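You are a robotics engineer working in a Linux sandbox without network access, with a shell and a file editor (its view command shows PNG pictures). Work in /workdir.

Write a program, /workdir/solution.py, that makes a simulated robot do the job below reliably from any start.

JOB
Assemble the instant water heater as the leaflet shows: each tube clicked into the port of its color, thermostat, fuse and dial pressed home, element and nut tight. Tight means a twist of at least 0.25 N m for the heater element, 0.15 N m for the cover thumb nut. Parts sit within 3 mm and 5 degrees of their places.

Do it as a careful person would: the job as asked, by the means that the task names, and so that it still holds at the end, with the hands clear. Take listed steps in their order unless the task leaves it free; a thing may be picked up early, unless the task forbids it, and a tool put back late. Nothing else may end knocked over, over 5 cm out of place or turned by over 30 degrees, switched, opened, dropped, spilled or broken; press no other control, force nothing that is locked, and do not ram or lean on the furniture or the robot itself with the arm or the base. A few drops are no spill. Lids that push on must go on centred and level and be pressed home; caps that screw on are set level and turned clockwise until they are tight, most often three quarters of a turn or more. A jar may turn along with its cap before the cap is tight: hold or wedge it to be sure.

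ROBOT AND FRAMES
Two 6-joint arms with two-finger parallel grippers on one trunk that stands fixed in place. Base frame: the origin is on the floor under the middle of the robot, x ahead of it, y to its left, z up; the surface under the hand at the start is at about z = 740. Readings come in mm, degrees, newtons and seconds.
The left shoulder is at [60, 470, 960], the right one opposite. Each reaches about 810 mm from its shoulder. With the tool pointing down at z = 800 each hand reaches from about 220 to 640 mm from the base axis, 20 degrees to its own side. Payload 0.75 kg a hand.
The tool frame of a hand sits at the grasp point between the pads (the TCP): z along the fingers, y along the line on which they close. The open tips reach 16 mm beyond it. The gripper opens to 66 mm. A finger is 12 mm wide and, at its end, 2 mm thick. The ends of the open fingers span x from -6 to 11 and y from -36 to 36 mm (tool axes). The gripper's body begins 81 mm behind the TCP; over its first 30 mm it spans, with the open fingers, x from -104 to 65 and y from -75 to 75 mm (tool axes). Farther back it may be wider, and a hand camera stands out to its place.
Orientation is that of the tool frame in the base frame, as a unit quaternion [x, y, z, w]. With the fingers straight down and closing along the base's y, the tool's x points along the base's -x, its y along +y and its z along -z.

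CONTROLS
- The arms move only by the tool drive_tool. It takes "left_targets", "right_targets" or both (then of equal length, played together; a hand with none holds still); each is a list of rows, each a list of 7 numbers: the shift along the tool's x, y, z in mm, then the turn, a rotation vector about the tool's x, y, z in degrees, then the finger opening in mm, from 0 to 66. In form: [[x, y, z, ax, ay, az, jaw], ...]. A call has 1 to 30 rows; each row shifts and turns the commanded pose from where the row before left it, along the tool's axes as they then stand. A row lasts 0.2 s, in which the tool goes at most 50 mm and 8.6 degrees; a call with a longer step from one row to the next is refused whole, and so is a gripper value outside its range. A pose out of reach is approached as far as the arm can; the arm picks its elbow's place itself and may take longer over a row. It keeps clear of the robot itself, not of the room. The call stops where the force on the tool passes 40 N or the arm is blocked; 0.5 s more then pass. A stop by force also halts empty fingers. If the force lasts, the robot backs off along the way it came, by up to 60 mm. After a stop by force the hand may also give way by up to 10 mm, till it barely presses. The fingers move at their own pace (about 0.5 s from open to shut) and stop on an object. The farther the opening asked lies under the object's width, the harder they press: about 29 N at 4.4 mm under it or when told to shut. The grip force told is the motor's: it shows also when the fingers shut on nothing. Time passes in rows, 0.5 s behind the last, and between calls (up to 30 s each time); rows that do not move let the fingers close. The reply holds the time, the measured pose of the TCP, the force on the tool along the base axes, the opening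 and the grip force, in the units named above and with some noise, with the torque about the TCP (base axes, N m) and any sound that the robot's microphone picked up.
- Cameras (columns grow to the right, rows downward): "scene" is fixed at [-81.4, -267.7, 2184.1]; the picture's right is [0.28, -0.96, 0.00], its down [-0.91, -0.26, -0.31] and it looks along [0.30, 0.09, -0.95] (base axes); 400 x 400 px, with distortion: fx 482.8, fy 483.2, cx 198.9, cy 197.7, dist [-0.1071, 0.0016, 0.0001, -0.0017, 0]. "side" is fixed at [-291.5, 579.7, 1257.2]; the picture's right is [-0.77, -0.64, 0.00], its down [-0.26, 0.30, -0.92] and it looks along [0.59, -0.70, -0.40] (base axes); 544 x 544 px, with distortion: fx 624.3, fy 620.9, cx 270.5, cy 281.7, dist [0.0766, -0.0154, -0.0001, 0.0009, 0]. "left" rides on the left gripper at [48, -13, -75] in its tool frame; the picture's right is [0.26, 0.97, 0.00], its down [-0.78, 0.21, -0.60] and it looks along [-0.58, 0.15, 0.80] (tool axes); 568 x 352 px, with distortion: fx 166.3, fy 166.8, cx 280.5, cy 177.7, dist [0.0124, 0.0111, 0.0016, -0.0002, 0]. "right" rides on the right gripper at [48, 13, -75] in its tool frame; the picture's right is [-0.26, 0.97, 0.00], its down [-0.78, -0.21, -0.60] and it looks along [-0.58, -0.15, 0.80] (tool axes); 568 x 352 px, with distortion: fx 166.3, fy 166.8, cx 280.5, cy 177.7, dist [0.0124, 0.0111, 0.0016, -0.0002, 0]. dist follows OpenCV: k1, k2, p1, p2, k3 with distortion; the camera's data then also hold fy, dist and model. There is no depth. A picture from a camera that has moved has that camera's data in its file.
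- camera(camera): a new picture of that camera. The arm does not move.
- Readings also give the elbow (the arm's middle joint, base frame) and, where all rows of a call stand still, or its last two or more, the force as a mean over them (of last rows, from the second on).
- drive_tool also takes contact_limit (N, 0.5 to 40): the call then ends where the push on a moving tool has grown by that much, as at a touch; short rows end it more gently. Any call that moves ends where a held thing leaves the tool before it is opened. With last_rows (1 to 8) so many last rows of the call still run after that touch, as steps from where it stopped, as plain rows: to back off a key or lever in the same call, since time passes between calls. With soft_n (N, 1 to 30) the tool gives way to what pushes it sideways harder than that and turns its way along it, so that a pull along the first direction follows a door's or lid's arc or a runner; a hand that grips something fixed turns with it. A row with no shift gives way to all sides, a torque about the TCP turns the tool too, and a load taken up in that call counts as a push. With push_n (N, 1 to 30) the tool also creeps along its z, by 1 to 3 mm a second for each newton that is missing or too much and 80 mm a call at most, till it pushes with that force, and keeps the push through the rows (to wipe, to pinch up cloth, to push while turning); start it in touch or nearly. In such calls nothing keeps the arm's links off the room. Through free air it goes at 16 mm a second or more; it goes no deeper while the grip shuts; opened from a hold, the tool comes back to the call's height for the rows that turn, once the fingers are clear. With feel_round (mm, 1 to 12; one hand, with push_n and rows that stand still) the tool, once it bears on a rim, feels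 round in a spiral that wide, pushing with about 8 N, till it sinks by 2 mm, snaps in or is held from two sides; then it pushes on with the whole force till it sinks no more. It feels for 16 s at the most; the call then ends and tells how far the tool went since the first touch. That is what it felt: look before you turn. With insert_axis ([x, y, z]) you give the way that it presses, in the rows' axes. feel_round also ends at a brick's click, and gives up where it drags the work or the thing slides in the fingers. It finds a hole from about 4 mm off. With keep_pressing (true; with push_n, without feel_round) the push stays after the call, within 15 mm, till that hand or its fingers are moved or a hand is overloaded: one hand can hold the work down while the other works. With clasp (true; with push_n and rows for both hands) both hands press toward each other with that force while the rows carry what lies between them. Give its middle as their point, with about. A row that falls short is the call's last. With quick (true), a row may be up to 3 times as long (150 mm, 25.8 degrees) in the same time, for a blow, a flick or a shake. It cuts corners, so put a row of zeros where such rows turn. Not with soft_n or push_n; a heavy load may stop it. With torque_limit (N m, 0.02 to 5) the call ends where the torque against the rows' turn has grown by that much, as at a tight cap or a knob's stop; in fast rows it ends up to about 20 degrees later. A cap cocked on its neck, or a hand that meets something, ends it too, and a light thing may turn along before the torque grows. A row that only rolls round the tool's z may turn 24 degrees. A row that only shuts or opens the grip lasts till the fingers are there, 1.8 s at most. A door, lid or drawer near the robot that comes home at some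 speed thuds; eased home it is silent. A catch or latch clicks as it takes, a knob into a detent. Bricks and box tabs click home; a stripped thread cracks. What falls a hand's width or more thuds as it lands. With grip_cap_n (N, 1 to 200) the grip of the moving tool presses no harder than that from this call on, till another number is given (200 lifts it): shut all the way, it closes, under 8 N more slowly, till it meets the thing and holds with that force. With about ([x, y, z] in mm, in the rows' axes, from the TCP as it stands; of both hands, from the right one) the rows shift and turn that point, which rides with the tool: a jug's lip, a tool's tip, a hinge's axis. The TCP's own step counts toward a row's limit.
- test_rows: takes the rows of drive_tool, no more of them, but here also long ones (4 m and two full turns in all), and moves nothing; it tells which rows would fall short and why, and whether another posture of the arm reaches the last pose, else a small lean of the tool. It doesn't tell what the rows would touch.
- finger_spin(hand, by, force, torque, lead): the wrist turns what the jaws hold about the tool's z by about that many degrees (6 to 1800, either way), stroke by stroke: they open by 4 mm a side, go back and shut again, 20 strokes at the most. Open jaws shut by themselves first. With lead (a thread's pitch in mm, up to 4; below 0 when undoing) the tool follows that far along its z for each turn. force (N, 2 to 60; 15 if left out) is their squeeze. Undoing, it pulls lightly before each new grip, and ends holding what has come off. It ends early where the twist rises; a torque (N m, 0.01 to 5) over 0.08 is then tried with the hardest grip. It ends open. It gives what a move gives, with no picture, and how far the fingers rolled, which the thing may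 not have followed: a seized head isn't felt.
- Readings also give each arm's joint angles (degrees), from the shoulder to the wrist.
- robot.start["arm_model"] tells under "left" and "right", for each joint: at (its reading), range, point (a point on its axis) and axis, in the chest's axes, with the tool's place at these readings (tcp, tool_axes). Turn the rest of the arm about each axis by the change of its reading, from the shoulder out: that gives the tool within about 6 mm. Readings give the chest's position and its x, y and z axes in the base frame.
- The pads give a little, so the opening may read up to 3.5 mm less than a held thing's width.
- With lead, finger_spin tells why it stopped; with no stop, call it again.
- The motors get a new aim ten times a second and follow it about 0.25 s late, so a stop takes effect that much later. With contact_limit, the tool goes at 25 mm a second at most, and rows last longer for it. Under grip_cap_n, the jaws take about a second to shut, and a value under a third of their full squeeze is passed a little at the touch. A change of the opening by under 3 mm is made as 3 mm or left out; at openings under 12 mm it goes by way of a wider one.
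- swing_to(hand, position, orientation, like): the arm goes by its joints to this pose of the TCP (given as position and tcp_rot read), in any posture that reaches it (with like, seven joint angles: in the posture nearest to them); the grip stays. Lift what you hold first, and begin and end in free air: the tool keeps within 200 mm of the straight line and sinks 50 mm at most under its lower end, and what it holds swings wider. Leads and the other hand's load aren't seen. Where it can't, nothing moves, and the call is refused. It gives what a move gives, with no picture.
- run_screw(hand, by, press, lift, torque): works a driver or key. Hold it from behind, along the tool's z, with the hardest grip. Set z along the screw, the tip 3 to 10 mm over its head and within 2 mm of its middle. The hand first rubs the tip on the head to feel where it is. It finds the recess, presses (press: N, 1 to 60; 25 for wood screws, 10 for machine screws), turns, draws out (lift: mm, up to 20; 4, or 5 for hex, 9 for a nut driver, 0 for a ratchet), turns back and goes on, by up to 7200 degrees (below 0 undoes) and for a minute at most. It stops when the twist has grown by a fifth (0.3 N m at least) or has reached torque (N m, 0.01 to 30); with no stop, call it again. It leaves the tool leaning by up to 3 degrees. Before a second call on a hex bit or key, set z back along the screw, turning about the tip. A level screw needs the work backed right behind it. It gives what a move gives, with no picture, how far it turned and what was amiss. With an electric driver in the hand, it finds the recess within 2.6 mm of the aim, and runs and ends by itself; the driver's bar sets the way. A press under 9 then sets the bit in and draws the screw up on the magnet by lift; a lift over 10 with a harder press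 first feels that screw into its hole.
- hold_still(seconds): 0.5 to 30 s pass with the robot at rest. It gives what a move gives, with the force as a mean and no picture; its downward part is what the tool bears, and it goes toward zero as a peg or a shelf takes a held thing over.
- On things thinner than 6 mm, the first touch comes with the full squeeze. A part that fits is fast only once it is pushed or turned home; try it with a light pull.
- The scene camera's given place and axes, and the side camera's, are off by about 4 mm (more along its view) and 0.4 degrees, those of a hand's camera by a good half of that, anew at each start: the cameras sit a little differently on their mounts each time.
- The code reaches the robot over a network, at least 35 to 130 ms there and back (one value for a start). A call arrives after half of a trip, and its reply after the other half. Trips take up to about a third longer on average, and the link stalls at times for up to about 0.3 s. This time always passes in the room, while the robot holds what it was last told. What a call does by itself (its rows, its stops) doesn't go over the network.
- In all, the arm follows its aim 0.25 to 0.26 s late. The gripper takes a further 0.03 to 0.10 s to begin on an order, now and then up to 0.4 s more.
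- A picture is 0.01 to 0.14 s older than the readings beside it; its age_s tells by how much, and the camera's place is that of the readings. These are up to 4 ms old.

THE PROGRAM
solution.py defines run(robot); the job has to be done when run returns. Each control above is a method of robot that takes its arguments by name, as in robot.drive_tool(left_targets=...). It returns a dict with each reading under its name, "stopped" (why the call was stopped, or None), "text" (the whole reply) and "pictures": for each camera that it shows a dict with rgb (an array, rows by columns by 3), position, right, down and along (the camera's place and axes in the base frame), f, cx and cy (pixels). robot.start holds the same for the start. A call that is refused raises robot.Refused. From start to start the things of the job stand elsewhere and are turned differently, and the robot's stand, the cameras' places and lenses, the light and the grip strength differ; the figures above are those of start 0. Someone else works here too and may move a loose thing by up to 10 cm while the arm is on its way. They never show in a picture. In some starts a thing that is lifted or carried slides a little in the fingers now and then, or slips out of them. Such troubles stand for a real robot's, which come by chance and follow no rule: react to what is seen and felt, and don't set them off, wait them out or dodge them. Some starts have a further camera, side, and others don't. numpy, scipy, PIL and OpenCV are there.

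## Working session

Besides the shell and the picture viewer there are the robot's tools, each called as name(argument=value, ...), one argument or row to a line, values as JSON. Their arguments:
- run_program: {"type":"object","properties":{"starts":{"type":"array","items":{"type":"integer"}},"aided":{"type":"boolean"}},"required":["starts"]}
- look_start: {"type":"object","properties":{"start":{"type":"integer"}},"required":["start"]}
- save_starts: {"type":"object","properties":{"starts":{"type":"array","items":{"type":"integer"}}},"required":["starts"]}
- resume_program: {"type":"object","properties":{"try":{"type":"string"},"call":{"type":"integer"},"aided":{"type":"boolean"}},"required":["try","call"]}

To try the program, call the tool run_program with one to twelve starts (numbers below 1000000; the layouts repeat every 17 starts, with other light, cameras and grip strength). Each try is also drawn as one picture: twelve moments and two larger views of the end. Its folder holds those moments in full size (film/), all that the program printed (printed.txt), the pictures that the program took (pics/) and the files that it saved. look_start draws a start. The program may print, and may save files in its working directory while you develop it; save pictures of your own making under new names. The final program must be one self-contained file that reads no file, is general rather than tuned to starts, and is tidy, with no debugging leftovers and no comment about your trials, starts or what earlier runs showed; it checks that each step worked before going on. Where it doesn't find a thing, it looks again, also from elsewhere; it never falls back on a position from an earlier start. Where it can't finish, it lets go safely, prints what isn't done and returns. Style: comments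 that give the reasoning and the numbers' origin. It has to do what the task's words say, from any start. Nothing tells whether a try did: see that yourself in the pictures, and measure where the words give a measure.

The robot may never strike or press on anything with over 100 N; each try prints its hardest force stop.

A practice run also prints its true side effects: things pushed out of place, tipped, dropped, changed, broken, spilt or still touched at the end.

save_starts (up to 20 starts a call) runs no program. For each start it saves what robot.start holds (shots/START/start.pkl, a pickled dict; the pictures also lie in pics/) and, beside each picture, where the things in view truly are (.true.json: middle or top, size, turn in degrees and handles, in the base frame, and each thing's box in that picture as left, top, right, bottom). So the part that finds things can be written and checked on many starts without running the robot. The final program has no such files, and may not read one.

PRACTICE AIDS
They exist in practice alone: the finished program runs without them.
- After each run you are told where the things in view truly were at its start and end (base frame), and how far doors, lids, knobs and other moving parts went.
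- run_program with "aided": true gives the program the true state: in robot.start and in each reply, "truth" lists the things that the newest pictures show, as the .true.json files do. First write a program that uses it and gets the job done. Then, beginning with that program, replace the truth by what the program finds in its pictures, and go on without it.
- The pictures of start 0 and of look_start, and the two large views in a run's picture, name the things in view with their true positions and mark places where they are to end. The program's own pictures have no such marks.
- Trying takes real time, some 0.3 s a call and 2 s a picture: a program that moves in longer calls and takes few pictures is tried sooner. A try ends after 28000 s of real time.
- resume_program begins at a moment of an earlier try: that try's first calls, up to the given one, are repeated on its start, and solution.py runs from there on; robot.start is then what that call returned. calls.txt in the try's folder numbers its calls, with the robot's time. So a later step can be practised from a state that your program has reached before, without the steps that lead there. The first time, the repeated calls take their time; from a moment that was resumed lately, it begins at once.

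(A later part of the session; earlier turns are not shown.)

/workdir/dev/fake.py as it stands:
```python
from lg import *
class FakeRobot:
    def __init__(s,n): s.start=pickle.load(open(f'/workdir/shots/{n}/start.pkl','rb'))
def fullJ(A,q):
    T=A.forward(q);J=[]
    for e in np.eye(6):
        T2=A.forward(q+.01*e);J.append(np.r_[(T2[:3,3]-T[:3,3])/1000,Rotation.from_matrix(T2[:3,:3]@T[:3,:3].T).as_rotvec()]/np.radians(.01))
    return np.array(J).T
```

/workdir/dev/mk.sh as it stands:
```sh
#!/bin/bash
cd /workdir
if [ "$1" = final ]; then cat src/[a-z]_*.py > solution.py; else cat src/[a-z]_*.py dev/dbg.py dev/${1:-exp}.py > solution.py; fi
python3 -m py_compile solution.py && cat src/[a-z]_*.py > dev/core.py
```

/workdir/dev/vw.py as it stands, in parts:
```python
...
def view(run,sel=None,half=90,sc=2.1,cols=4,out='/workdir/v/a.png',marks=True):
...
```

```bash
cd /workdir; cat src/g_steps.py src/h_job.py
```

```text
# ---------------------------------------------------------------- fitting parts

# Where a part is offered to its seat, try by try (mm): the seats catch it from about 1.5 mm off.
OFFERS = [(0, 0), (0, 0), (1.6, 0), (-1.6, 0), (0, 1.6), (0, -1.6)]
IN_FINGERS = (8, 13, 18, 22)           # N; under more a part slides up between the pads
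FROM_ABOVE = (10, 18, 24, 29, 34)      # N; the robot stops by itself where it reads 40
SPIN_ROOM = 10                         # the fingers open this much for the way back of a stroke


class Fitter(Handler):
    """Puts parts into their seats and makes them fast."""

    def seat(self, part, height=0):
        return self.case @ shifted(part.seat, z=height)

    def above_home(self, arm):
        return self.foot(arm)[2] - self.seat(self.part)[2, 3]

    def approach(self, arm, yaw, target, at_case):
        """Bring the held part's foot to 3 mm over `target()`, looking twice on the way down."""
        if np.linalg.norm(self.foot(arm) - target()[:3, 3]) > 25:
            self.travel(arm, arm.raised(arm.joints_for(self.held_goal(target(), yaw)), HOVER))
        for gap, within in ((6, 2), (3, 0.6)):
            picture = arm.look()
            self.see_held(arm, picture)
            if at_case:
                self.see_case(picture)
            goal = self.held_goal(target(), yaw)
            self.line_up(arm, goal, self.hold[:3, 3], within)
            self.lower(arm, goal, self.hold[:3, 3], gap, 2)

    def set_down(self, arm, yaw, target):
        part = self.part
        self.approach(arm, yaw, lambda: shifted(target, z=4), at_case=False)
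        self.touch_down(arm, lambda: self.foot(arm)[2] - target[2, 3])
        self.let_go(arm)
        part.place = upright((*part.place[:2, 3], target[2, 3]), heading(part.place[:3, 0]))

    def slide_in(self, arm, yaw):
        """Lower the held part from just over its seat; tell whether it got as far as it slides freely."""
        part, circled = self.part, 0
        for _ in range(16):
            before = self.above_home(arm)
            wanted = max(part.rest - 2.5, part.entry - 3.5 if before > part.entry - 2 else before - 10)
            if before < part.entry - 2 and wanted > part.rest + 10:
                # Over a long way the shoulder's arc would stray from the seat's axis.
                arm.follow(arm.line(arm.joints, self.held_goal(self.seat(part, wanted), yaw)), 4)
                stuck = self.above_home(arm) > before - 3
            else:
                arm.dip(np.clip(before - wanted, 2, 7))
                stuck = self.above_home(arm) > before - 0.6 * np.clip(before - wanted, 2, 7) or wanted < part.rest
            if stuck:
                # Borne down by about 4 N, the part drops as the circle takes it over the opening.
                before = self.above_home(arm)
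                arm.circle(self.hold[:3, 3], 2.8)
                circled = 0 if self.above_home(arm) < before - 1.5 else circled + 1
            if stuck and self.above_home(arm) < part.rest + 2:
                return True
            if circled == (1 if before > part.entry - 2 else 2):
                break
        return False

    def insert(self, arm, yaw):
        """Put the held part into its seat, and press it if it clicks; tell whether it did."""
        part = self.part
        for offer in OFFERS:
            # The cover hides the case from the hand that holds it.
            self.approach(arm, yaw, lambda: shifted(self.seat(part, part.entry), *offer), at_case=part.kind is not COVER)
            if self.slide_in(arm, yaw):
                clicked = part.kind.clicks and self.press(arm, self.hold[:3, 3], lambda: self.above_home(arm), IN_FINGERS)
                # A part that hardly sinks before its click may as well be standing on the seat's rim.
                if clicked or part.entry - part.rest > 3 or offer is OFFERS[-1]:
                    return clicked
            arm.relax()
            arm.slide(max(6, part.entry + 10 - self.above_home(arm)))
        raise Trouble(f"the {part.name} does not go into its seat")

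    def press(self, arm, point, left, forces):
        """Press straight down, harder and harder, till there is a click; `left()` is the way still to go."""
        arm.heard = ""
        for force in forces:
            arm.ease(arm.pushing(arm.joints_for(shifted(arm.tool, z=-np.clip(left(), 0, 3))), force, point))
            if "snap" in arm.heard or left() < -5 or arm.reply[arm.side + "_force"][2] > 32:
                break
        return "snap" in arm.heard

    def press_from_above(self, part):
        """Press a part that stands in its seat with the fingertips, which cannot slide as a grip does."""
        kind, (height, opening) = part.kind, part.kind.face
        obstacles, choices = self.obstacles(part), []
        for arm, lean, turn in itertools.product((self.right, self.left), range(0, 40, 4), kind.widths):
            # A leaning fingertip presses with its front corner.
            axes, point = tool_axes(turn, lean), np.array([TIP_FRONT - 1 if lean else 3.8, 0, TIP_Z])
            tool = pose(axes, [0, 0, height] - axes @ point)
            choices.append((lean / 2 + self.cost(arm, self.seat(part) @ tool, opening, 12, obstacles, 0), arm, tool, point))
        cost, arm, tool, point = min(choices, key=lambda choice: choice[0])
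        if cost == np.inf:
            raise Trouble(f"the top of the {part.name} is out of reach")
        above = arm.raised(arm.joints_for(self.seat(part) @ tool), kind.top - height + part.rest + HOVER)
        arm.jaw = opening + 20
        if np.abs(above - arm.joints).max() < 12:
            arm.follow(np.linspace(arm.joints, above, 4), 10)
        else:
            self.travel(arm, above)
        self.see_seated(arm, part)
        arm.grip(opening)
        goal = self.seat(part, (inverse(self.seat(part)) @ part.place)[2, 3]) @ tool
        self.line_up(arm, goal, point, 1)
        self.lower(arm, goal, point, 3, 2)
        self.line_up(arm, goal, point, 1)
        arm.dip(6)
        clicked = self.press(arm, point, lambda: carry(arm.tool, point)[2] - self.seat(part, height)[2, 3], FROM_ABOVE)
        arm.relax()
        arm.slide(kind.top - height + 12)
        arm.grip(OPEN - 20)
        return arm, clicked

    def see_seated(self, arm, part):
        """How far above its home a part stands in its seat."""
        picture = arm.look()
        self.see_case(picture)
        seat = self.seat(part)
        guess = upright(seat[:3, 3], heading(part.place[:3, 0])) if part.kind is ELEMENT else seat
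        starts = [(0, 0, z, 0, 0, turn) for z in (0, part.rest) for turn in ((0, -15, 15) if part.kind is ELEMENT else (0,))]
        match = measure_widely(part.kind.shape, guess, (0.3, 0.3, 5, 0.3, 0.3, 8), [picture], starts,
                               screens=self.solids(part) + placed(CASE.solids, self.case))
        offset = (inverse(seat) @ match.place)[:3, 3]
        part.fitted = match.support > 0.5 and np.hypot(*offset[:2]) < 2 and -3 < offset[2] < part.rest + 3
        if not part.fitted:
            raise Trouble(f"the {part.name} is not seen in its seat")
        part.place = match.place
        return offset[2]

    # ---- threads

    def plan_strokes(self, arm, part):
        """The tool's pose on the seat, and the rolls from and to which it turns without touching anything."""
        kind, seat, obstacles = part.kind, self.seat(part), self.obstacles(part)
        points = hand_points(kind.widths[0] + SPIN_ROOM)
        points, choices = points[points[:, 2] < TIP_Z - 4], []
        for lean, swing in itertools.product(range(0, 30, 2), (0, -25, 25)):
            tool = holding(kind, heading(seat[:3, 3] - arm.shoulder) - heading(seat[:3, 0]) + swing, lean)
            if not arm.reaches(seat @ tool, bend=26):
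                continue
            # Rolled about a leaning axis, the pads tilt on the part; they bear up to 5 degrees.
            widest = 145 if lean <= 5 else int(np.degrees(np.arcsin(5 / lean)))
            free = np.array([roll for roll in range(-widest, widest + 1, 3)
                             if clearance(carry(seat @ rolled(tool, roll), points), obstacles).min() > 3.5])
            for run in np.split(free, np.flatnonzero(np.diff(free) > 3) + 1):
                if len(run) > 5:
                    spare = max(0, np.ptp(run) - 200) / 2
                    choices.append((np.ptp(run) - 2 * spare - 3 * lean - abs(swing) / 5, tool, run[0] + spare, run[-1] - spare))
            if choices and max(choice[0] for choice in choices) > 60:
                break
        if not choices:
            raise Trouble(f"there is no room to turn the {part.name}")
        return max(choices, key=lambda choice: choice[0])[1:]

    def stroke(self, arm, angle, twist, torques):
        """Turn the gripped part clockwise in steps, adding the torque read at each to `torques`.

        Returns the angle turned and the twist reached, which is the torque beyond that of free
        turning. The stroke ends once the part stands still, since slipping pads wander off it.
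        """
        steps, twists = int(np.ceil(angle / 20)), []
        for step in range(1, steps + 1):
            arm.roll(angle / steps)
            torques.append(-arm.tool[:3, 2] @ arm.reply[arm.side + "_wrist_torque"])
            twists.append(torques[-1] - np.median(torques))
            # A reading is good to 0.05 N m, so one has to be well over the mark or two just over it.
            reached = max(twists[-1] - 0.08, min(twists[-2:]) - 0.01 if step > 1 else 0)
            if reached >= twist or (step > 2 and min(twists[-3:]) > twist / 2):
                break
        return angle * step / steps, reached

    def screw(self, part):
        """Turn a part that rests on its thread, stroke by stroke, till it is tight."""
        arm, kind, width = self.right, part.kind, part.kind.widths[0]
        tool, first, last = self.plan_strokes(arm, part)

        def goal():
            # One height serves from the first turn to the last: the part sinks by 5 mm only.
            return upright((*part.place[:2, 3], self.seat(part)[2, 3]), heading(self.case[:3, 0])) @ rolled(tool, first)

        arm.jaw = width + SPIN_ROOM
        self.straddle(arm, part, goal, feel=False)
        # The wrist's friction reads 0.1 to 0.2 N m; the readings of free turning soon replace this guess.
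        torques, turned, twist, hard_strokes, missed = [0.15] * 3, 0, 0, 0, 0
        # 5 mm of a 1 mm thread are 1800 degrees.
        while turned < 3200 and hard_strokes < 4 and missed < 4:
            angle = 0
            if self.shut(arm, kind, width):
                if turned < 300:
                    arm.dip(3)          # till the thread has taken, the part needs bearing down
                angle, twist = self.stroke(arm, last - first, kind.twist, torques)
                self.report(arm, part, turned + angle, torques[-10:])
                arm.roll(-1)
            turned, hard_strokes, missed = turned + angle, hard_strokes + (twist > kind.twist / 2), 0 if angle else missed + 1
            arm.grip(width + SPIN_ROOM)
            if twist >= kind.twist:
                break
            if angle:
                arm.roll(1 - angle)
            self.line_up(arm, goal(), PINCH, 1.5)
            self.lower(arm, goal(), PINCH, 2 * missed, 1.8)
        arm.slide(kind.top - kind.grip + 12)
        arm.take_over()
        if twist < kind.twist:
            raise Trouble(f"the {part.name} took a twist of {twist:.2f} N m only")
        return arm


# ---------------------------------------------------------------- the job

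# The arms share little room over the table, but both reach the stand's top with an upright tool.
# The cover waits there, and its label serves as a table for handing small parts over.
COVER_REST = upright((110, -20, STAND_TOP), -90)
LABEL = upright((-52, 0, 35))
TRIES = 5


class Job(Fitter):
    """The leaflet's steps."""

    def best_plan(self, part, target, entry, source=None):
        return min((self.plan(arm, part, target, entry, source) for arm in (self.right, self.left)), key=lambda plan: plan.cost)

    def put_aside(self, part, target):
        plan = self.best_plan(part, target, 10)
        if plan.cost == np.inf:
            raise Trouble(f"the {part.name} is out of reach")
        self.pick(part, plan)
        self.set_down(plan.arm, plan.yaw, target)

    def fetch(self, part):
        """Take the part up, by way of the stand if no hand gets it to its seat with ease."""
        cover, stroke = self.named("cover"), part.entry + HOVER
        plan = self.best_plan(part, self.seat(part), stroke)
        stop = COVER_REST if part is cover else COVER_REST @ LABEL
        if (part.kind.stands and not cover.fitted and plan.cost > 8
                and self.best_plan(part, self.seat(part), stroke, stop).cost + 6 < plan.cost):
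            if part is not cover:
                self.persist(cover, self.rest_cover)
                stop = upright(carry(cover.place, LABEL[:3, 3]), heading(cover.place[:3, 0]))
            self.put_aside(part, stop)
            plan = self.best_plan(part, self.seat(part), stroke)
        if plan.cost == np.inf:
            raise Trouble(f"the {part.name} is out of reach")
        self.pick(part, plan)

    def rest_cover(self, cover):
        if self.part is cover:
            self.set_down(self.carrying.arm, self.carrying.yaw, COVER_REST)
        elif np.linalg.norm(cover.place[:3, 3] - COVER_REST[:3, 3]) > 30:
            self.put_aside(cover, COVER_REST)

    def install(self, part):
        """One step of the leaflet, from wherever an earlier attempt left off."""
        kind, clicked = part.kind, False
        if not part.fitted:
            if self.part is None:
                self.fetch(part)
            arm = self.carrying.arm
            clicked = self.insert(arm, self.carrying.yaw)
            self.let_go(arm)
            height = self.see_seated(arm, part)
        if kind.twist:
            height = self.see_seated(self.screw(part), part)
        elif kind.face and not clicked:
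            arm, clicked = self.press_from_above(part)
            height = self.see_seated(arm, part)
        elif part.fitted and "height" not in locals():
            height = 0
        # A click is proof enough; else the picture has to show the part down in its seat.
        if height > (3 if clicked else 1.5):
            raise Trouble(f"the {part.name} stands {height:.1f} mm high")
        self.note_done(part, height, clicked)

    def recover(self, part):
        """Get the hands clear after a trouble. What is still held stays held."""
        for arm in (self.right, self.left):
            if arm.parked:
                continue
            holds = self.part is not None and self.carrying.arm is arm and arm.opening > 5
            if not holds:
                arm.grip(min(OPEN, arm.opening + 11) if arm.opening > 5 else 30)
            arm.take_over()
            arm.slide(max(25, self.part.entry + 10 - self.above_home(arm)) if holds else 30)
        if self.part is not None and self.carrying.arm.opening <= 5:
            self.part.last_seen, self.part.place = self.foot(self.carrying.arm), None
            self.part = None
        elif self.part is None and not part.fitted and part.place is not None:
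            part.last_seen, part.place = part.place[:3, 3], None

    def persist(self, part, step):
        """Do a step with a part, looking for the part and beginning anew as often as need be."""
        for attempt in range(1, TRIES + 1):
            try:
                if part.place is None:
                    self.find(part)
                return step(part)
            except Trouble as trouble:
                if attempt == TRIES:
                    raise
                print(f"Trying again: {trouble}.")
                self.recover(part)

    def assemble(self):
        def farthest_first(parts):
            return sorted(parts, key=lambda part: -np.linalg.norm(self.seat(part)[:3, 3] - self.right.shoulder))

        # Within a step of the leaflet the far ports come first, so the hand needn't reach past a tube.
        self.parts = [part for _, alike in itertools.groupby(self.parts, lambda part: part.kind) for part in farthest_first(alike)]
        for part in self.parts:
            self.persist(part, self.install)
        self.park(self.right)
```

```bash
cd /workdir; cat dev/dbg.py dev/exp.py; cat dev/vw.py dev/lq.py
```

```text
import pickle, time, traceback
np.set_printoptions(suppress=True, linewidth=200, precision=2)
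LOG = []
def truth(reply, name):
    return [t for t in reply.get("truth", []) if t["name"] == name]
def tpose(t, z=None):
    return upright([t["centre"][0], t["centre"][1], t["foot_top_z"][0] if z is None else z], t["yaw"])
def keep(tag, pic, **k):
    pic.rgb8 = pic.rgb.astype("uint8"); d = dict(pic.__dict__); del d["rgb"]
    LOG.append((tag, d, k))
def dump():
    pickle.dump(LOG, open("log.pkl", "wb"))
def state(tag,arm,**k):
    r=arm.reply;s=arm.side
    LOG.append((tag,None,dict(k,side=s,aim=arm.aim.copy(),q=arm.joints.copy(),F=np.array(r.get(s+'_mean force',r[s+'_force'])),M=np.array(r[s+'_wrist_torque']),tool=arm.tool,open=arm.opening,jr=np.delete(r[s+'_joint angles'],2),pos=np.array(r[s+'_position']),quat=np.array(r[s+'_tcp_rot']),text=extra(r),t=r['t'],stopped=r['stopped'])))
def extra(r):
    return ' | '.join(l for l in r['text'].split('\n') if not l.startswith(('t:','left_','right_','chest','left joints','right joints','stops so')))[:300]
def _wrap(cls,name):
    f=getattr(cls,name)
    def g(self,*a,**k):
        q0=self.joints.copy()
        try: return f(self,*a,**k)
        finally: state(name,self,q0=q0,goal=a[0] if name in('nudge','dip') else (a[0][-1] if name=='follow' else None))
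    setattr(cls,name,g)
for _n in('follow','circle','roll','nudge','dip','ease','grip'): _wrap(Arm,_n)
_note=Arm.note
def note(self,reply):
    _note(self,reply)
    if extra(reply) and reply['t']>0 and extra(reply)!='heard: snap': print('   !',round(reply['t']),extra(reply))
Arm.note=note
def survey(arm, case, views, known):
    S=[]
    for k,(yaw,lean,out,side,z) in enumerate(views):
        head=heading(case[:3,3]-arm.shoulder)
        p=case[:3,3]+about_z(head)@[out,side,z]
        goal=pose(tool_axes(head+yaw,lean),p)
        while not arm.reaches(goal,24): goal=shifted(goal,*(about_z(head)@[-5,0,0]))
        arm.travel(arm.joints_for(goal),np.array([PINCH]),960)
        pic=arm.look()
        if k==0: arm.find_fingers(pic)
        if k==0: m=measure_widely(CASE,case,(20,20,10,5,5,8),[pic],grid(24,12),spans=(10,8,6,4,3,2,1.5))
        else: m=measure_widely(CASE,case,(10,10,5,3,3,3),[pic],grid(6,6),spans=(6,4,3,2,1.5))
        if m.support>.5:
            S.append((pic,m.place))
            case=arm.calibrate(S,case,known)
    return case
RV=[(0,0,10,0,130),(70,0,0,20,110),(-70,0,0,-20,110),(0,30,40,0,110),(0,0,-100,0,100)]
LV=[(0,20,0,0,140),(0,35,20,0,120),(50,15,-20,20,120),(-50,15,-20,-20,120),(0,0,-150,0,100)]
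def run(robot):
    try: main(robot)
    except Exception:
        print(''.join(l[-60:]+';' for l in traceback.format_exc().split('\n') if 'File' in l and ' in g' not in l).replace('  File "solution.py", line',''),traceback.format_exc().split('\n')[-2][:150])
    dump()
TN={'gasket':'heater gasket','fuse':'thermal fuse','thermostat':'thermostat','element':'heater element','thumb nut':'cover thumb nut','dial':'thermostat dial','white tube':'white vent tube','blue tube':'blue inlet tube','red tube':'red outlet tube','cover':'wiring cover'}
def tilt(P): return Rotation.from_matrix(P[:3,:3]@about_z(-heading(P[:3,0]))).as_rotvec(degrees=True)[:2]
def setup(robot,left=True):
    H=Job(robot);H.left.parked=H.right.parked=True;L,R=H.left,H.right
    L.take_over();R.take_over()
    T=dict(truth=robot.start['truth']);case0=H.case=tpose(truth(T,'instant heater case')[0],PLATE)
    L.travel(L.joints_for(pose(tool_axes(-15),(350,390,1000))),np.array([PINCH]),980)
    T['truth']=robot.camera(camera='scene')['truth']+T['truth']
    H.case=survey(R,H.case,RV,False)
    R.travel(R.joints_for(pose(tool_axes(15),(350,-390,1000))),np.array([PINCH]),980)
    if left: survey(L,H.case,LV,True)
    T['truth']=robot.camera(camera='scene')['truth']+T['truth']
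    W=H.case@inverse(case0);W[2,3]=0
    cs=truth(T,'port collet')[:3]
    for p in H.parts:
        t=truth(T,TN[p.name])[0] if p.name in TN else cs.pop()
        p.place=W@tpose(t)
        if p.name=='cover': p.place=p.place@upright((6,0,0))
    H.park(L);H.W=W;H.seen=[p.place for p in H.parts]
    return H
_ss=Handler.see_standing
def ss(self,arm,part,reach):
    try: _ss(self,arm,part,reach)
    except Trouble as e:
        keep('lost',arm.pic,name=part.name,place=part.place);raise
    keep('standing',arm.pic,name=part.name,place=part.place)
_look=Arm.look
def look(self):
    self.pic=_look(self);return self.pic
Arm.look=look
Handler.see_standing=ss
def rel(H,arm,part):
    P=inverse(H.case)@arm.tool@H.hold;return P[:3,3]-part.seat[:3,3],tilt(P)
_sh=Handler.see_held
def sh(self,arm,pic):
    ok=_sh(self,arm,pic);keep('held' if ok else 'heldlost',pic,case=self.case,name=self.part.name,place=pic.tool@self.hold)
    if not ok: print('  heldlost')
    return ok
Handler.see_held=sh
_se=Fitter.see_seated
def se(self,arm,part):
    z=None
    try: z=_se(self,arm,part)
    finally: keep('seated' if z is not None else 'unseated',arm.pic,case=self.case,name=part.name,place=part.place)
    return z
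Fitter.see_seated=se
def report(self,arm,part,turned,torques):
    t=truth(self.robot.camera(camera='right'),TN[part.name])
    LOG.append(('stroke',None,dict(t=arm.reply['t'],name=part.name,turned=turned,torques=(100*np.array(torques)).astype(int),z=carry(arm.tool,PINCH)[2],truth=t and (t[0]['centre'][2],t[0]['yaw']))))
Fitter.report=report

_si=Fitter.slide_in
TR=[]
def si(self,arm,yaw):
    a=rel(self,arm,self.part)[0];ok=_si(self,arm,yaw);b=rel(self,arm,self.part)[0];TR.append('+' if ok else '-')
    LOG.append(('trial',None,dict(t=arm.reply['t'],name=self.part.name,a=a,b=b,ok=ok,F=arm.reply[arm.side+'_force'][2],lean=self.carrying.lean)));return ok
Fitter.slide_in=si
def note_done(self,part,h,c):
    print('%s:%s%d%s%s%.1f'%(part.name[:3],self.carrying.arm.side[0],self.carrying.lean,''.join(TR),'c' if c else ' ',h),end=' ');TR.clear()
Job.note_done=note_done
_rc=Job.recover
def rc(self,part):
    print('   t',round(max(self.left.reply['t'],self.right.reply['t'])),[l.split(' in ')[-1] for l in traceback.format_exc().split('\n') if 'File' in l and ' in g' not in l][2:]);_rc(self,part)
Job.recover=rc

def find(H,part):
    ts=[]
    for cam in('scene','right','left'): ts+=truth(H.robot.camera(camera=cam),TN.get(part.name,'port collet'))
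    if not ts: H.park(H.left);H.park(H.right);ts=truth(H.robot.camera(camera='scene'),TN.get(part.name,'port collet'))
    if part.kind is COLLET: ts=[t for t in ts if all(np.linalg.norm(carry(H.W,t['centre'])[:2]-p.place[:2,3])>12 for p in H.parts if p is not part and p.kind is COLLET)]
    t=min(ts,key=lambda t:np.linalg.norm(t['centre']-part.last_seen))
    print('   now',t['centre'],t['foot_top_z'],t['yaw'],'was',part.last_seen.round())
    if abs(t['foot_top_z'][1]-t['foot_top_z'][0]-part.kind.top)>4: raise ValueError('toppled')
    part.place=H.W@tpose(t)@upright((6*(part.name=='cover'),0,0))
Job.find=find
def main(robot):
    H=setup(robot,True);L,R=H.left,H.right
    far=lambda P:-np.hypot(*(P[:3,3]-R.shoulder)[:2])
    for p,P in zip(sorted(H.parts[4:7],key=lambda p:far(H.seat(p))),sorted([p.place for p in H.parts[4:7]],key=far)): p.place=P
    H.assemble()
from fake import *
KN={p.name:p.kind for p in all_parts()}
def view(run,sel=None,half=90,sc=2.1,cols=4,out='/workdir/v/a.png',marks=True):
    ims=[]
    for i,(tag,p,k) in enumerate(load(run)):
        if p is None or (sel and not sel(i,tag,k)): continue
        mk=[];scr=[]
        if k.get('place') is not None and k.get('name'):
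            sh=KN[k['name']].shape;mk.append((drawn(p,sh,k['place']),(0,255,0)));scr=placed(sh.solids,k['place'])
        if k.get('case') is not None: mk.append((drawn(p,CASE,k['case'],scr),(255,0,255)))
        ims.append(zoom(p,carry(p.tool,[0,0,22]),half,sc,f"{i} {tag} {k.get('name')}"[:34],mk if marks else (),1.2))
    sheet(ims,cols,out)
if __name__=='__main__': view(sys.argv[1])
from fake import *
import sys
L=load(sys.argv[1]);t0,t1=float(sys.argv[2]),float(sys.argv[3]);t=0
for i,(tag,p,k) in enumerate(L):
    if tag in('stroke','trial'): continue
    if p is None: t=k['t']
    if not t0<=t<=t1: continue
    if p is not None: print(i,'PIC',tag,k.get('name'));continue
    print(i,'%.0f'%t,k['side'][0],tag[:6].ljust(6),k['q'].round(1),'a-q',(k['aim']-k['q']).round(1),carry(k['tool'],PINCH).round(1),'%.0f'%k['open'],'Fz%.0f'%k['F'][2],k['text'][:40])
```

```bash
cd /workdir; dev/mk.sh exp
```

```text
(no output)
```

run_program(
  starts=[0,3],
  aided=true,
)

```text
start 0: the program ran to its end; ended at 1901 s after 1145 calls; force stops 1, the hardest at 40 N; side effects: none; picture: runs/023_start0/film.png
truly, at the start (base frame, mm): instant heater case middle [368.0, -94.0, 839.0], turned 16.0 degrees; heater gasket middle [275.0, 240.0, 748.0], turned -79.0 degrees; port collet middle [355.0, -264.0, 751.0], turned -90.0 degrees; port collet middle [355.0, -334.0, 751.0], turned -90.0 degrees; port collet middle [355.0, -404.0, 751.0], turned -90.0 degrees; wiring cover middle [475.0, 209.0, 768.0], turned -79.0 degrees; heater element middle [308.0, 103.0, 790.0], turned -79.0 degrees; thermostat middle [294.0, 172.0, 766.0], turned -79.0 degrees; thermal fuse middle [348.0, 254.0, 752.0], turned -79.0 degrees; cover thumb nut middle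 [275.0, -284.0, 750.0], turned -90.0 degrees; thermostat dial middle [275.0, -384.0, 751.0], turned -90.0 degrees; blue inlet tube middle [455.0, -264.0, 794.0], turned -90.0 degrees; white vent tube middle [455.0, -334.0, 794.0], turned -90.0 degrees; red outlet tube middle [455.0, -404.0, 794.0], turned -90.0 degrees; tube tray middle [375.0, -334.0, 757.0], turned -90.0 degrees; heater tray middle [392.0, 192.0, 778.0], turned -79.0 degrees
truly, at the end (base frame, mm): instant heater case middle [367.0, -95.0, 839.0], turned 15.0 degrees; heater gasket middle [326.0, -127.0, 883.0], turned -46.0 degrees; port collet middle [407.0, -35.0, 892.0], turned 49.0 degrees; port collet middle [355.0, -49.0, 892.0], turned -139.0 degrees; port collet middle [301.0, -62.0, 892.0], turned -129.0 degrees; wiring cover middle [372.0, -114.0, 903.0], turned 13.0 degrees; heater element middle [327.0, -126.0, 861.0], turned -104.0 degrees; thermostat middle [418.0, -87.0, 902.0], turned -165.0 degrees; thermal fuse middle [428.0, -123.0, 887.0], turned 104.0 degrees; cover thumb nut middle [378.0, -113.0, 934.0], turned -49.0 degrees; thermostat dial middle [418.0, -87.0, 922.0], turned -60.0 degrees; blue inlet tube middle [302.0, -62.0, 929.0], turned -62.0 degrees; white vent tube middle [355.0, -49.0, 929.0], turned -58.0 degrees; red outlet tube middle [408.0, -35.0, 929.0], turned -57.0 degrees; tube tray middle [374.0, -334.0, 757.0], turned -90.0 degrees; heater tray middle [391.0, 191.0, 778.0], turned -79.0 degrees
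gas:r0++++++ -0.5 ele:r15-+ 0.8 the:r0+c0.0 fus:r0+c-0.3    ! 1016 stopped in row 5 (right hand): the force on the tool passed its limit at 40 N (the readings are from after the stop); the commanded pose is now the measured one
Trying again: stopped in row 5 (right hand): the force on the tool passed its limit at 40 N (the readings are from after the stop); the commanded pose is now the measured one.
   t 1016 ['press_from_above', 'press', 'ease', 'send']
col:r0+ 1.1 col:r0+ 0.5 col:r0+ 0.6 cov:r0+ 0.1 thu:r0+ -0.5 dia:r0+c-0.4 red:r6+c0.1 whi:r0+c0.3 blu:r0+c0.0

start 3: the program ran to its end; ended at 1645 s after 1017 calls; force stops 7, the hardest at 40 N; side effects: inst collet1 is still touched; inst cover is still touched; picture: runs/023_start3/film.png
truly, at the start (base frame, mm): instant heater case middle [459.0, -69.0, 839.0], turned -121.0 degrees; heater gasket middle [321.0, 271.0, 748.0], turned -93.0 degrees; port collet middle [404.0, -272.0, 751.0], turned -90.0 degrees; port collet middle [404.0, -342.0, 751.0], turned -90.0 degrees; port collet middle [404.0, -412.0, 751.0], turned -90.0 degrees; wiring cover middle [506.0, 190.0, 768.0], turned -93.0 degrees; heater element middle [318.0, 131.0, 790.0], turned -93.0 degrees; thermostat middle [322.0, 201.0, 766.0], turned -93.0 degrees; thermal fuse middle [396.0, 267.0, 752.0], turned -93.0 degrees; cover thumb nut middle [324.0, -292.0, 750.0], turned -90.0 degrees; thermostat dial middle [324.0, -392.0, 751.0], turned -90.0 degrees; blue inlet tube middle [504.0, -271.0, 794.0], turned -90.0 degrees; white vent tube middle [504.0, -341.0, 794.0], turned -90.0 degrees; red outlet tube middle [504.0, -411.0, 794.0], turned -90.0 degrees; tube tray middle [424.0, -342.0, 757.0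], turned -90.0 degrees; heater tray middle [422.0, 195.0, 778.0], turned -93.0 degrees
truly, at the end (base frame, mm): instant heater case middle [458.0, -67.0, 839.0], turned -120.0 degrees; heater gasket middle [464.0, -15.0, 883.0], turned 162.0 degrees; port collet middle [527.0, -43.0, 892.0], turned -100.0 degrees; port collet middle [500.0, -90.0, 892.0], turned -63.0 degrees; port collet middle [404.0, -412.0, 751.0], turned -90.0 degrees; wiring cover middle [104.0, -11.0, 857.0], turned -89.0 degrees; heater element middle [464.0, -16.0, 861.0], turned -102.0 degrees; thermostat middle [428.0, -109.0, 902.0], turned -120.0 degrees; thermal fuse middle [395.0, -90.0, 887.0], turned 122.0 degrees; cover thumb nut middle [324.0, -292.0, 750.0], turned -90.0 degrees; thermostat dial middle [324.0, -392.0, 751.0], turned -90.0 degrees; blue inlet tube middle [503.0, -271.0, 794.0], turned -90.0 degrees; white vent tube middle [504.0, -341.0, 794.0], turned -90.0 degrees; red outlet tube middle [504.0, -411.0, 794.0], turned -90.0 degrees; tube tray middle [424.0, -341.0, 757.0], turned -90.0 degrees; heater tray middle [421.0, 195.0, 778.0], turned -93.0 degrees
41 stopped in row 6 (right hand): the force on the tool passed its limit at 40 N (the readings are from after the stop); the commanded pose is now the measured one
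Trying again: stopped in row 6 (right hand): the force on the tool passed its limit at 40 N (the readings are from after the stop); the commanded pose is now the measured one.
   t 1441 ['press_from_above', 'press', 'ease', 'send']
col:r18+ -0.3    ! 1548 stopped in row 6 (right hand): the force on the tool passed its limit at 40 N (the readings are from after the stop); the commanded pose is now the measured one
Trying again: stopped in row 6 (right hand): the force on the tool passed its limit at 40 N (the readings are from after the stop); the commanded pose is now the measured one.
   t 1548 ['press_from_above', 'press', 'ease', 'send']
   ! 1574 stopped in row 6 (right hand): the force on the tool passed its limit at 40 N (the readings are from after the stop); the commanded pose is now the measured one
Trying again: stopped in row 6 (right hand): the force on the tool passed its limit at 40 N (the readings are from after the stop); the commanded pose is now the measured one.
   t 1574 ['press_from_above', 'press', 'ease', 'send']
   ! 1597 stopped in row 6 (right hand): the force on the tool passed its limit at 40 N (the readings are from after the stop); the commanded pose is now the measured one
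Trying again: stopped in row 6 (right hand): the force on the tool passed its limit at 40 N (the readings are from after the stop); the commanded pose is now the measured one.
   t 1597 ['press_from_above', 'press', 'ease', 'send']
   ! 1623 stopped in row 6 (right hand): the force on the tool passed its limit at 40 N (the readings are from after the stop); the commanded pose is now the measured one
Trying again: stopped in row 6 (right hand): the force on the tool passed its limit at 40 N (the readings are from after the stop); the commanded pose is now the measured one.
   t 1623 ['press_from_above', 'press', 'ease', 'send']
   ! 1645 stopped in row 6 (right hand): the force on the tool passed its limit at 40 N (the readings are from after the stop); the commanded pose is now the measured one
 1322, in run; 1405, in main; 1269, in assemble; 1255, in persist; 1224, in install; 1066, in press_from_above; 1036, in press; 624, in ease; 517, in send; <run_path>.Stopped: stopped in row 6 (right hand): the force on the tool passed its limit at 40 N (the readings are from after the stop); the commande
```

```bash
cd /workdir; cat runs/023_start3/printed.txt | cut -c1-200 | head -20; cd dev; python3 lq.py 023_start3 1535 1552; python3 lq.py 023_start0 1005 1045
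```

```text
  heldlost
  heldlost
  heldlost
  heldlost
  heldlost
  heldlost
  heldlost
  heldlost
  heldlost
  heldlost
  heldlost
Trying again: the gasket is not seen in its seat.
   t 362 ['se', 'see_seated']
   now [97.0, 49.0, 872.0] [868.0, 876.0] -163.0 was [472. -24. 880.]
  heldlost
  heldlost
  heldlost
  heldlost
  heldlost
  heldlost
933 1535 r nudge  [40.2 51.2 32.4  1.8 90.6 -4.5] a-q [-0.  -1.6 -0.1  0.1 -0.5  0.1] [509.5 -89.8 919.7] 12 Fz2 
934 1537 r nudge  [40.1 51.3 32.6  1.7 90.3 -4.5] a-q [ 0.  -1.6 -0.2  0.2  0.1  0.1] [510.3 -89.8 918.8] 12 Fz3 
935 1539 r dip    [40.2 52.5 32.9  1.9 90.7 -4.6] a-q [-0.  -0.9 -0.5  0.1 -0.4  0.2] [506.7 -91.3 904.1] 12 Fz-2 
936 1540 r dip    [40.1 52.6 33.6  1.9 89.7 -4.5] a-q [-0.  -0.3 -1.2  0.   0.7  0.1] [507.8 -90.6 899.9] 12 Fz8 
937 1542 r ease   [40.2 52.4 33.9  1.8 89.6 -4.5] a-q [-0.   1.   0.1  0.1  0.5 -0. ] [507.7 -91.  899.7] 12 Fz17 
938 1544 r ease   [40.2 52.4 34.   1.7 89.6 -4.5] a-q [-0.   1.9  1.   0.1  0.4 -0. ] [507.6 -91.1 899.7] 12 Fz23 
939 1546 r ease   [40.3 52.  34.8  1.4 88.9 -4.4] a-q [-0.1  3.2  0.6  0.3  1.2 -0.1] [507.7 -91.1 899.6] 12 Fz21 
940 1548 r ease   [40.3 51.9 34.9  1.5 88.9 -4.4] a-q [0. 0. 0. 0. 0. 0.] [507.6 -91.  899.8] 12 Fz2 stopped in row 6 (right hand): the force
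941 1549 r grip   [40.3 51.9 34.7  1.4 89.3 -4.4] a-q [-0.   0.   0.1  0.  -0.4 -0. ] [506.6 -91.6 900.8] 23 Fz-2 
592 1006 r dip    [52.  48.1 41.  -2.1 90.9  1.8] a-q [ 0.1 -0.3 -1.4  0.   0.6  0.2] [405.8 -24.7 906.5] 12 Fz-4 
593 1008 r dip    [52.  48.7 40.9 -2.  91.2  1.8] a-q [ 0.1 -0.5 -1.2  0.   0.3  0.2] [404.9 -25.5 901.5] 12 Fz-0 
594 1009 r dip    [52.  49.1 40.4 -2.2 91.5  1.8] a-q [ 0.1 -0.3 -0.7  0.2 -0.   0.2] [405.5 -25.6 900.1] 12 Fz2 
595 1011 r ease   [52.  48.9 40.6 -2.1 91.3  1.8] a-q [ 0.   0.9  0.2 -0.1  0.2  0. ] [405.7 -25.5 900.1] 12 Fz14 
596 1013 r ease   [52.  48.7 41.2 -2.3 90.8  1.8] a-q [-0.   2.2  0.5  0.   0.4 -0. ] [405.8 -25.5 900.1] 12 Fz20 
597 1014 r ease   [52.  48.5 41.4 -2.3 90.6  1.8] a-q [-0.   2.8  1.3 -0.   0.1 -0. ] [405.8 -25.5 900.2] 12 Fz24 
598 1016 r ease   [52.  48.5 41.5 -2.3 90.4  1.8] a-q [0. 0. 0. 0. 0. 0.] [406.  -25.1 900.1] 12 Fz4 stopped in row 5 (right hand): the force
599 1017 r grip   [52.  48.6 41.3 -2.1 90.7  1.8] a-q [-0.  -0.1  0.2 -0.1 -0.3  0. ] [405.3 -25.2 900.2] 23 Fz1 
600 1020 r follow [52.1 49.6 34.5 -2.3 98.1  1.7] a-q [-0.  -1.3 -0.7  0.1 -0.2  0.1] [402.4 -29.2 925.8] 23 Fz-5 
601 1023 r follow [52.1 47.6 40.  -2.5 92.1  1.7] a-q [ 0.  -1.5 -0.5  0.1 -0.3  0.2] [406.3 -25.7 917. ] 32 Fz-5 
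602 PIC seated collet for the red port
603 1024 r grip   [52.1 47.4 40.3 -2.5 91.5  1.8] a-q [ 0.  -1.4 -0.8  0.1  0.3  0.2] [407.3 -24.5 917. ] 12 Fz1 
604 1026 r nudge  [52.1 47.5 39.9 -2.4 92.   2. ] a-q [ 0.  -1.5 -0.5  0.1  0.1  0.1] [406.3 -24.5 918.1] 12 Fz3 
605 1027 r dip    [52.1 48.6 40.1 -2.3 92.3  1.9] a-q [ 0.  -0.8 -0.6  0.1 -0.2  0.2] [404.5 -26.8 906.4] 12 Fz-2 
606 1028 r dip    [52.  48.6 40.1 -2.2 92.2  1.9] a-q [ 0.1 -0.6 -0.6  0.  -0.1  0.2] [404.9 -26.3 906.3] 12 Fz-0 
607 1030 r dip    [52.1 49.2 40.  -2.2 92.   1.9] a-q [ 0.  -0.6 -0.5 -0.   0.1  0.2] [404.8 -26.  900.9] 12 Fz3 
608 1031 r ease   [52.  49.2 40.2 -2.2 91.8  1.9] a-q [ 0.   0.8  0.4 -0.  -0.   0. ] [405.  -26.2 900. ] 12 Fz15 
609 1033 r ease   [52.1 49.1 40.4 -2.3 91.7  2. ] a-q [-0.   2.   0.9  0.1 -0.  -0.1] [405.1 -26.3 900.1] 12 Fz21 
610 1035 r ease   [52.1 49.1 40.3 -2.3 91.8  2. ] a-q [ 0.   2.6  1.5 -0.  -0.2  0. ] [405.2 -26.3 900.1] 12 Fz30 
611 1037 r ease   [52.1 49.1 40.3 -2.3 91.8  2. ] a-q [ 0.   3.3  1.9 -0.  -0.3 -0. ] [405.2 -26.3 900.1] 12 Fz36 
612 1038 r ease   [52.1 49.3 39.9 -2.3 92.4  2. ] a-q [-0.  -1.5 -0.3 -0.1 -0.5  0. ] [404.4 -26.7 900.6] 12 Fz-4 
613 1040 r follow [52.1 49.8 36.1 -2.4 95.7  2.1] a-q [-0.  -1.6  0.3  0.1 -0.8 -0.1] [404.7 -26.7 915.5] 12 Fz-4 
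614 1041 r grip   [52.1 49.6 36.5 -2.4 95.4  1.9] a-q [ 0.  -1.4 -0.   0.1 -0.5  0. ] [404.9 -26.6 915.6] 46 Fz-0 
615 PIC seated collet for the red port
616 1043 r follow [52.1 45.7 36.1 -2.5 95.8  2.1] a-q [ 0.  -1.5 -0.9  0.   0.  -0.1] [405.8 -25.4 956.2] 38 Fz-4 
```

View /workdir/runs/023_start0/film.png

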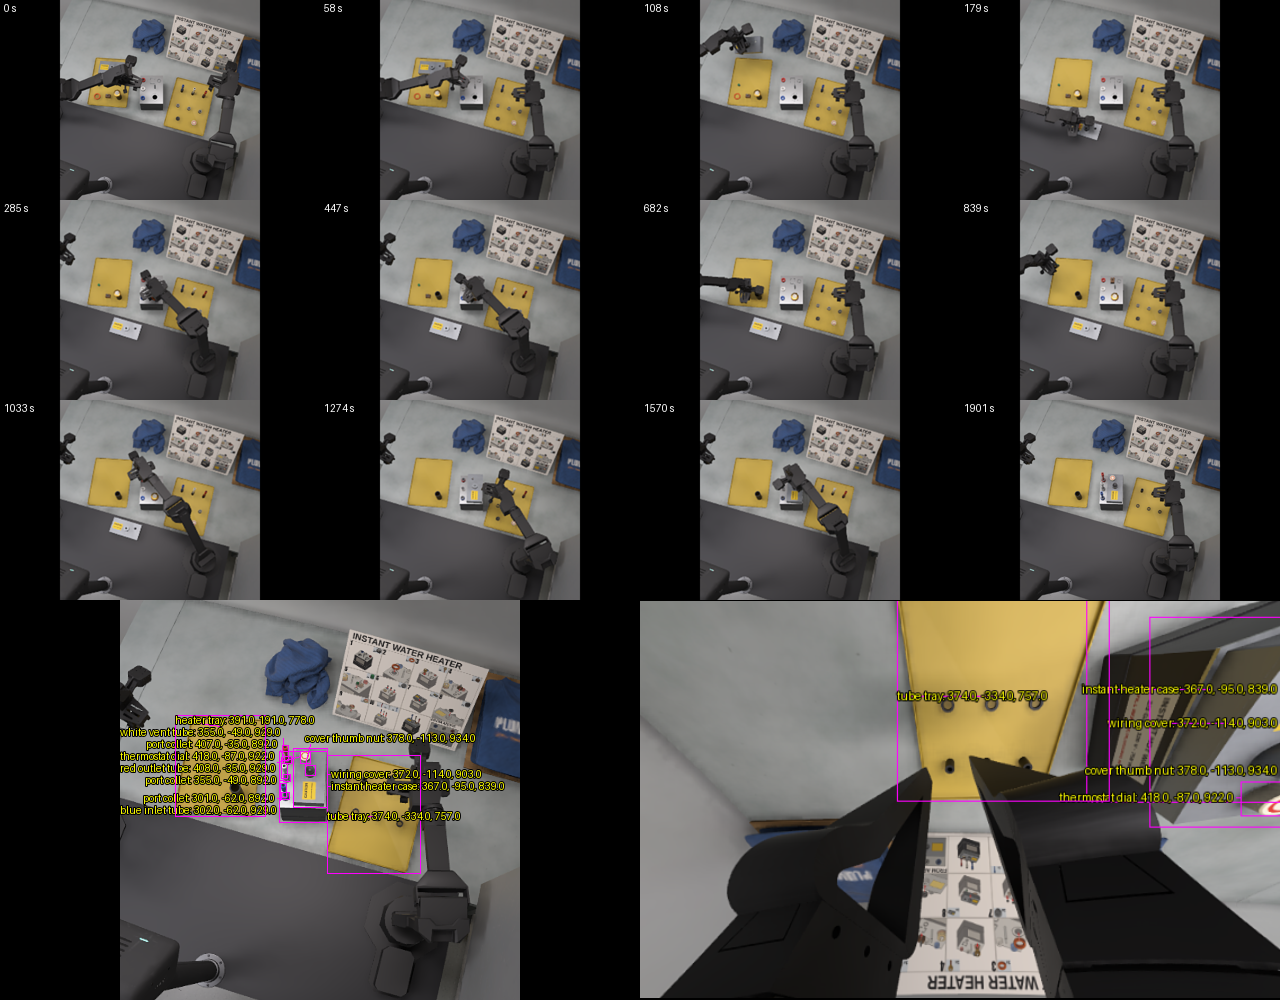

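```bash
cd /workdir; cat runs/023_start3/printed.txt | cut -c1-160 | uniq -c | sed -n 5,24p; ls runs/023_start3 runs/023_start3/pics | head -20; ls runs/023_start3/pics | wc -l; ls runs/023_start0/pics | wc -l; ls -la --time-style=full-iso runs/023_start*/log.pkl runs/023_start*/film.png; cd dev; python3 -c "
from vw import *
view('023_start3',lambda i,t,k:k.get('name')=='gasket' and i<260,half=100,sc=1.2,cols=6)
"
```

```text
      6   heldlost
      1 gas:r9+++--+++++++ 0.3 ele:r21+ 0.3 the:r0+c0.0 fus:r0+c-0.1    ! 1419 stopped in row 3 (right hand): the force on the tool passed its limit at 40 N (the readin
      1 Trying again: stopped in row 3 (right hand): the force on the tool passed its limit at 40 N (the readings are from after the stop); the commanded pose is now th
      1    t 1419 ['press_from_above', 'press', 'ease', 'send']
      1    ! 1441 stopped in row 6 (right hand): the force on the tool passed its limit at 40 N (the readings are from after the stop); the commanded pose is now the me
      1 Trying again: stopped in row 6 (right hand): the force on the tool passed its limit at 40 N (the readings are from after the stop); the commanded pose is now th
      1    t 1441 ['press_from_above', 'press', 'ease', 'send']
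      1 col:r18+ -0.3    ! 1548 stopped in row 6 (right hand): the force on the tool passed its limit at 40 N (the readings are from after the stop); the commanded pose
      1 Trying again: stopped in row 6 (right hand): the force on the tool passed its limit at 40 N (the readings are from after the stop); the commanded pose is now th
      1    t 1548 ['press_from_above', 'press', 'ease', 'send']
      1    ! 1574 stopped in row 6 (right hand): the force on the tool passed its limit at 40 N (the readings are from after the stop); the commanded pose is now the me
      1 Trying again: stopped in row 6 (right hand): the force on the tool passed its limit at 40 N (the readings are from after the stop); the commanded pose is now th
      1    t 1574 ['press_from_above', 'press', 'ease', 'send']
      1    ! 1597 stopped in row 6 (right hand): the force on the tool passed its limit at 40 N (the readings are from after the stop); the commanded pose is now the me
      1 Trying again: stopped in row 6 (right hand): the force on the tool passed its limit at 40 N (the readings are from after the stop); the commanded pose is now th
      1    t 1597 ['press_from_above', 'press', 'ease', 'send']
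      1    ! 1623 stopped in row 6 (right hand): the force on the tool passed its limit at 40 N (the readings are from after the stop); the commanded pose is now the me
      1 Trying again: stopped in row 6 (right hand): the force on the tool passed its limit at 40 N (the readings are from after the stop); the commanded pose is now th
      1    t 1623 ['press_from_above', 'press', 'ease', 'send']
      1    ! 1645 stopped in row 6 (right hand): the force on the tool passed its limit at 40 N (the readings are from after the stop); the commanded pose is now the me
runs/023_start3:
calls.txt
film
film.png
log.pkl
pics
printed.txt
solution.py

runs/023_start3/pics:
000_left.json
000_left.png
000_right.json
000_right.png
000_scene.json
000_scene.png
000_side.json
000_side.png
006_scene.json
006_scene.png
252
288
-rw-r--r-- 1 agent agent  1005591 1970-01-01 00:00:00.000000000 +0000 runs/023_start0/film.png
-rw-r--r-- 1 agent agent 64608879 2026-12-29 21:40:33.863244329 +0000 runs/023_start0/log.pkl
-rw-r--r-- 1 agent agent  1069843 1970-01-01 00:00:00.000000000 +0000 runs/023_start3/film.png
-rw-r--r-- 1 agent agent 50686639 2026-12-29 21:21:07.975195154 +0000 runs/023_start3/log.pkl
```

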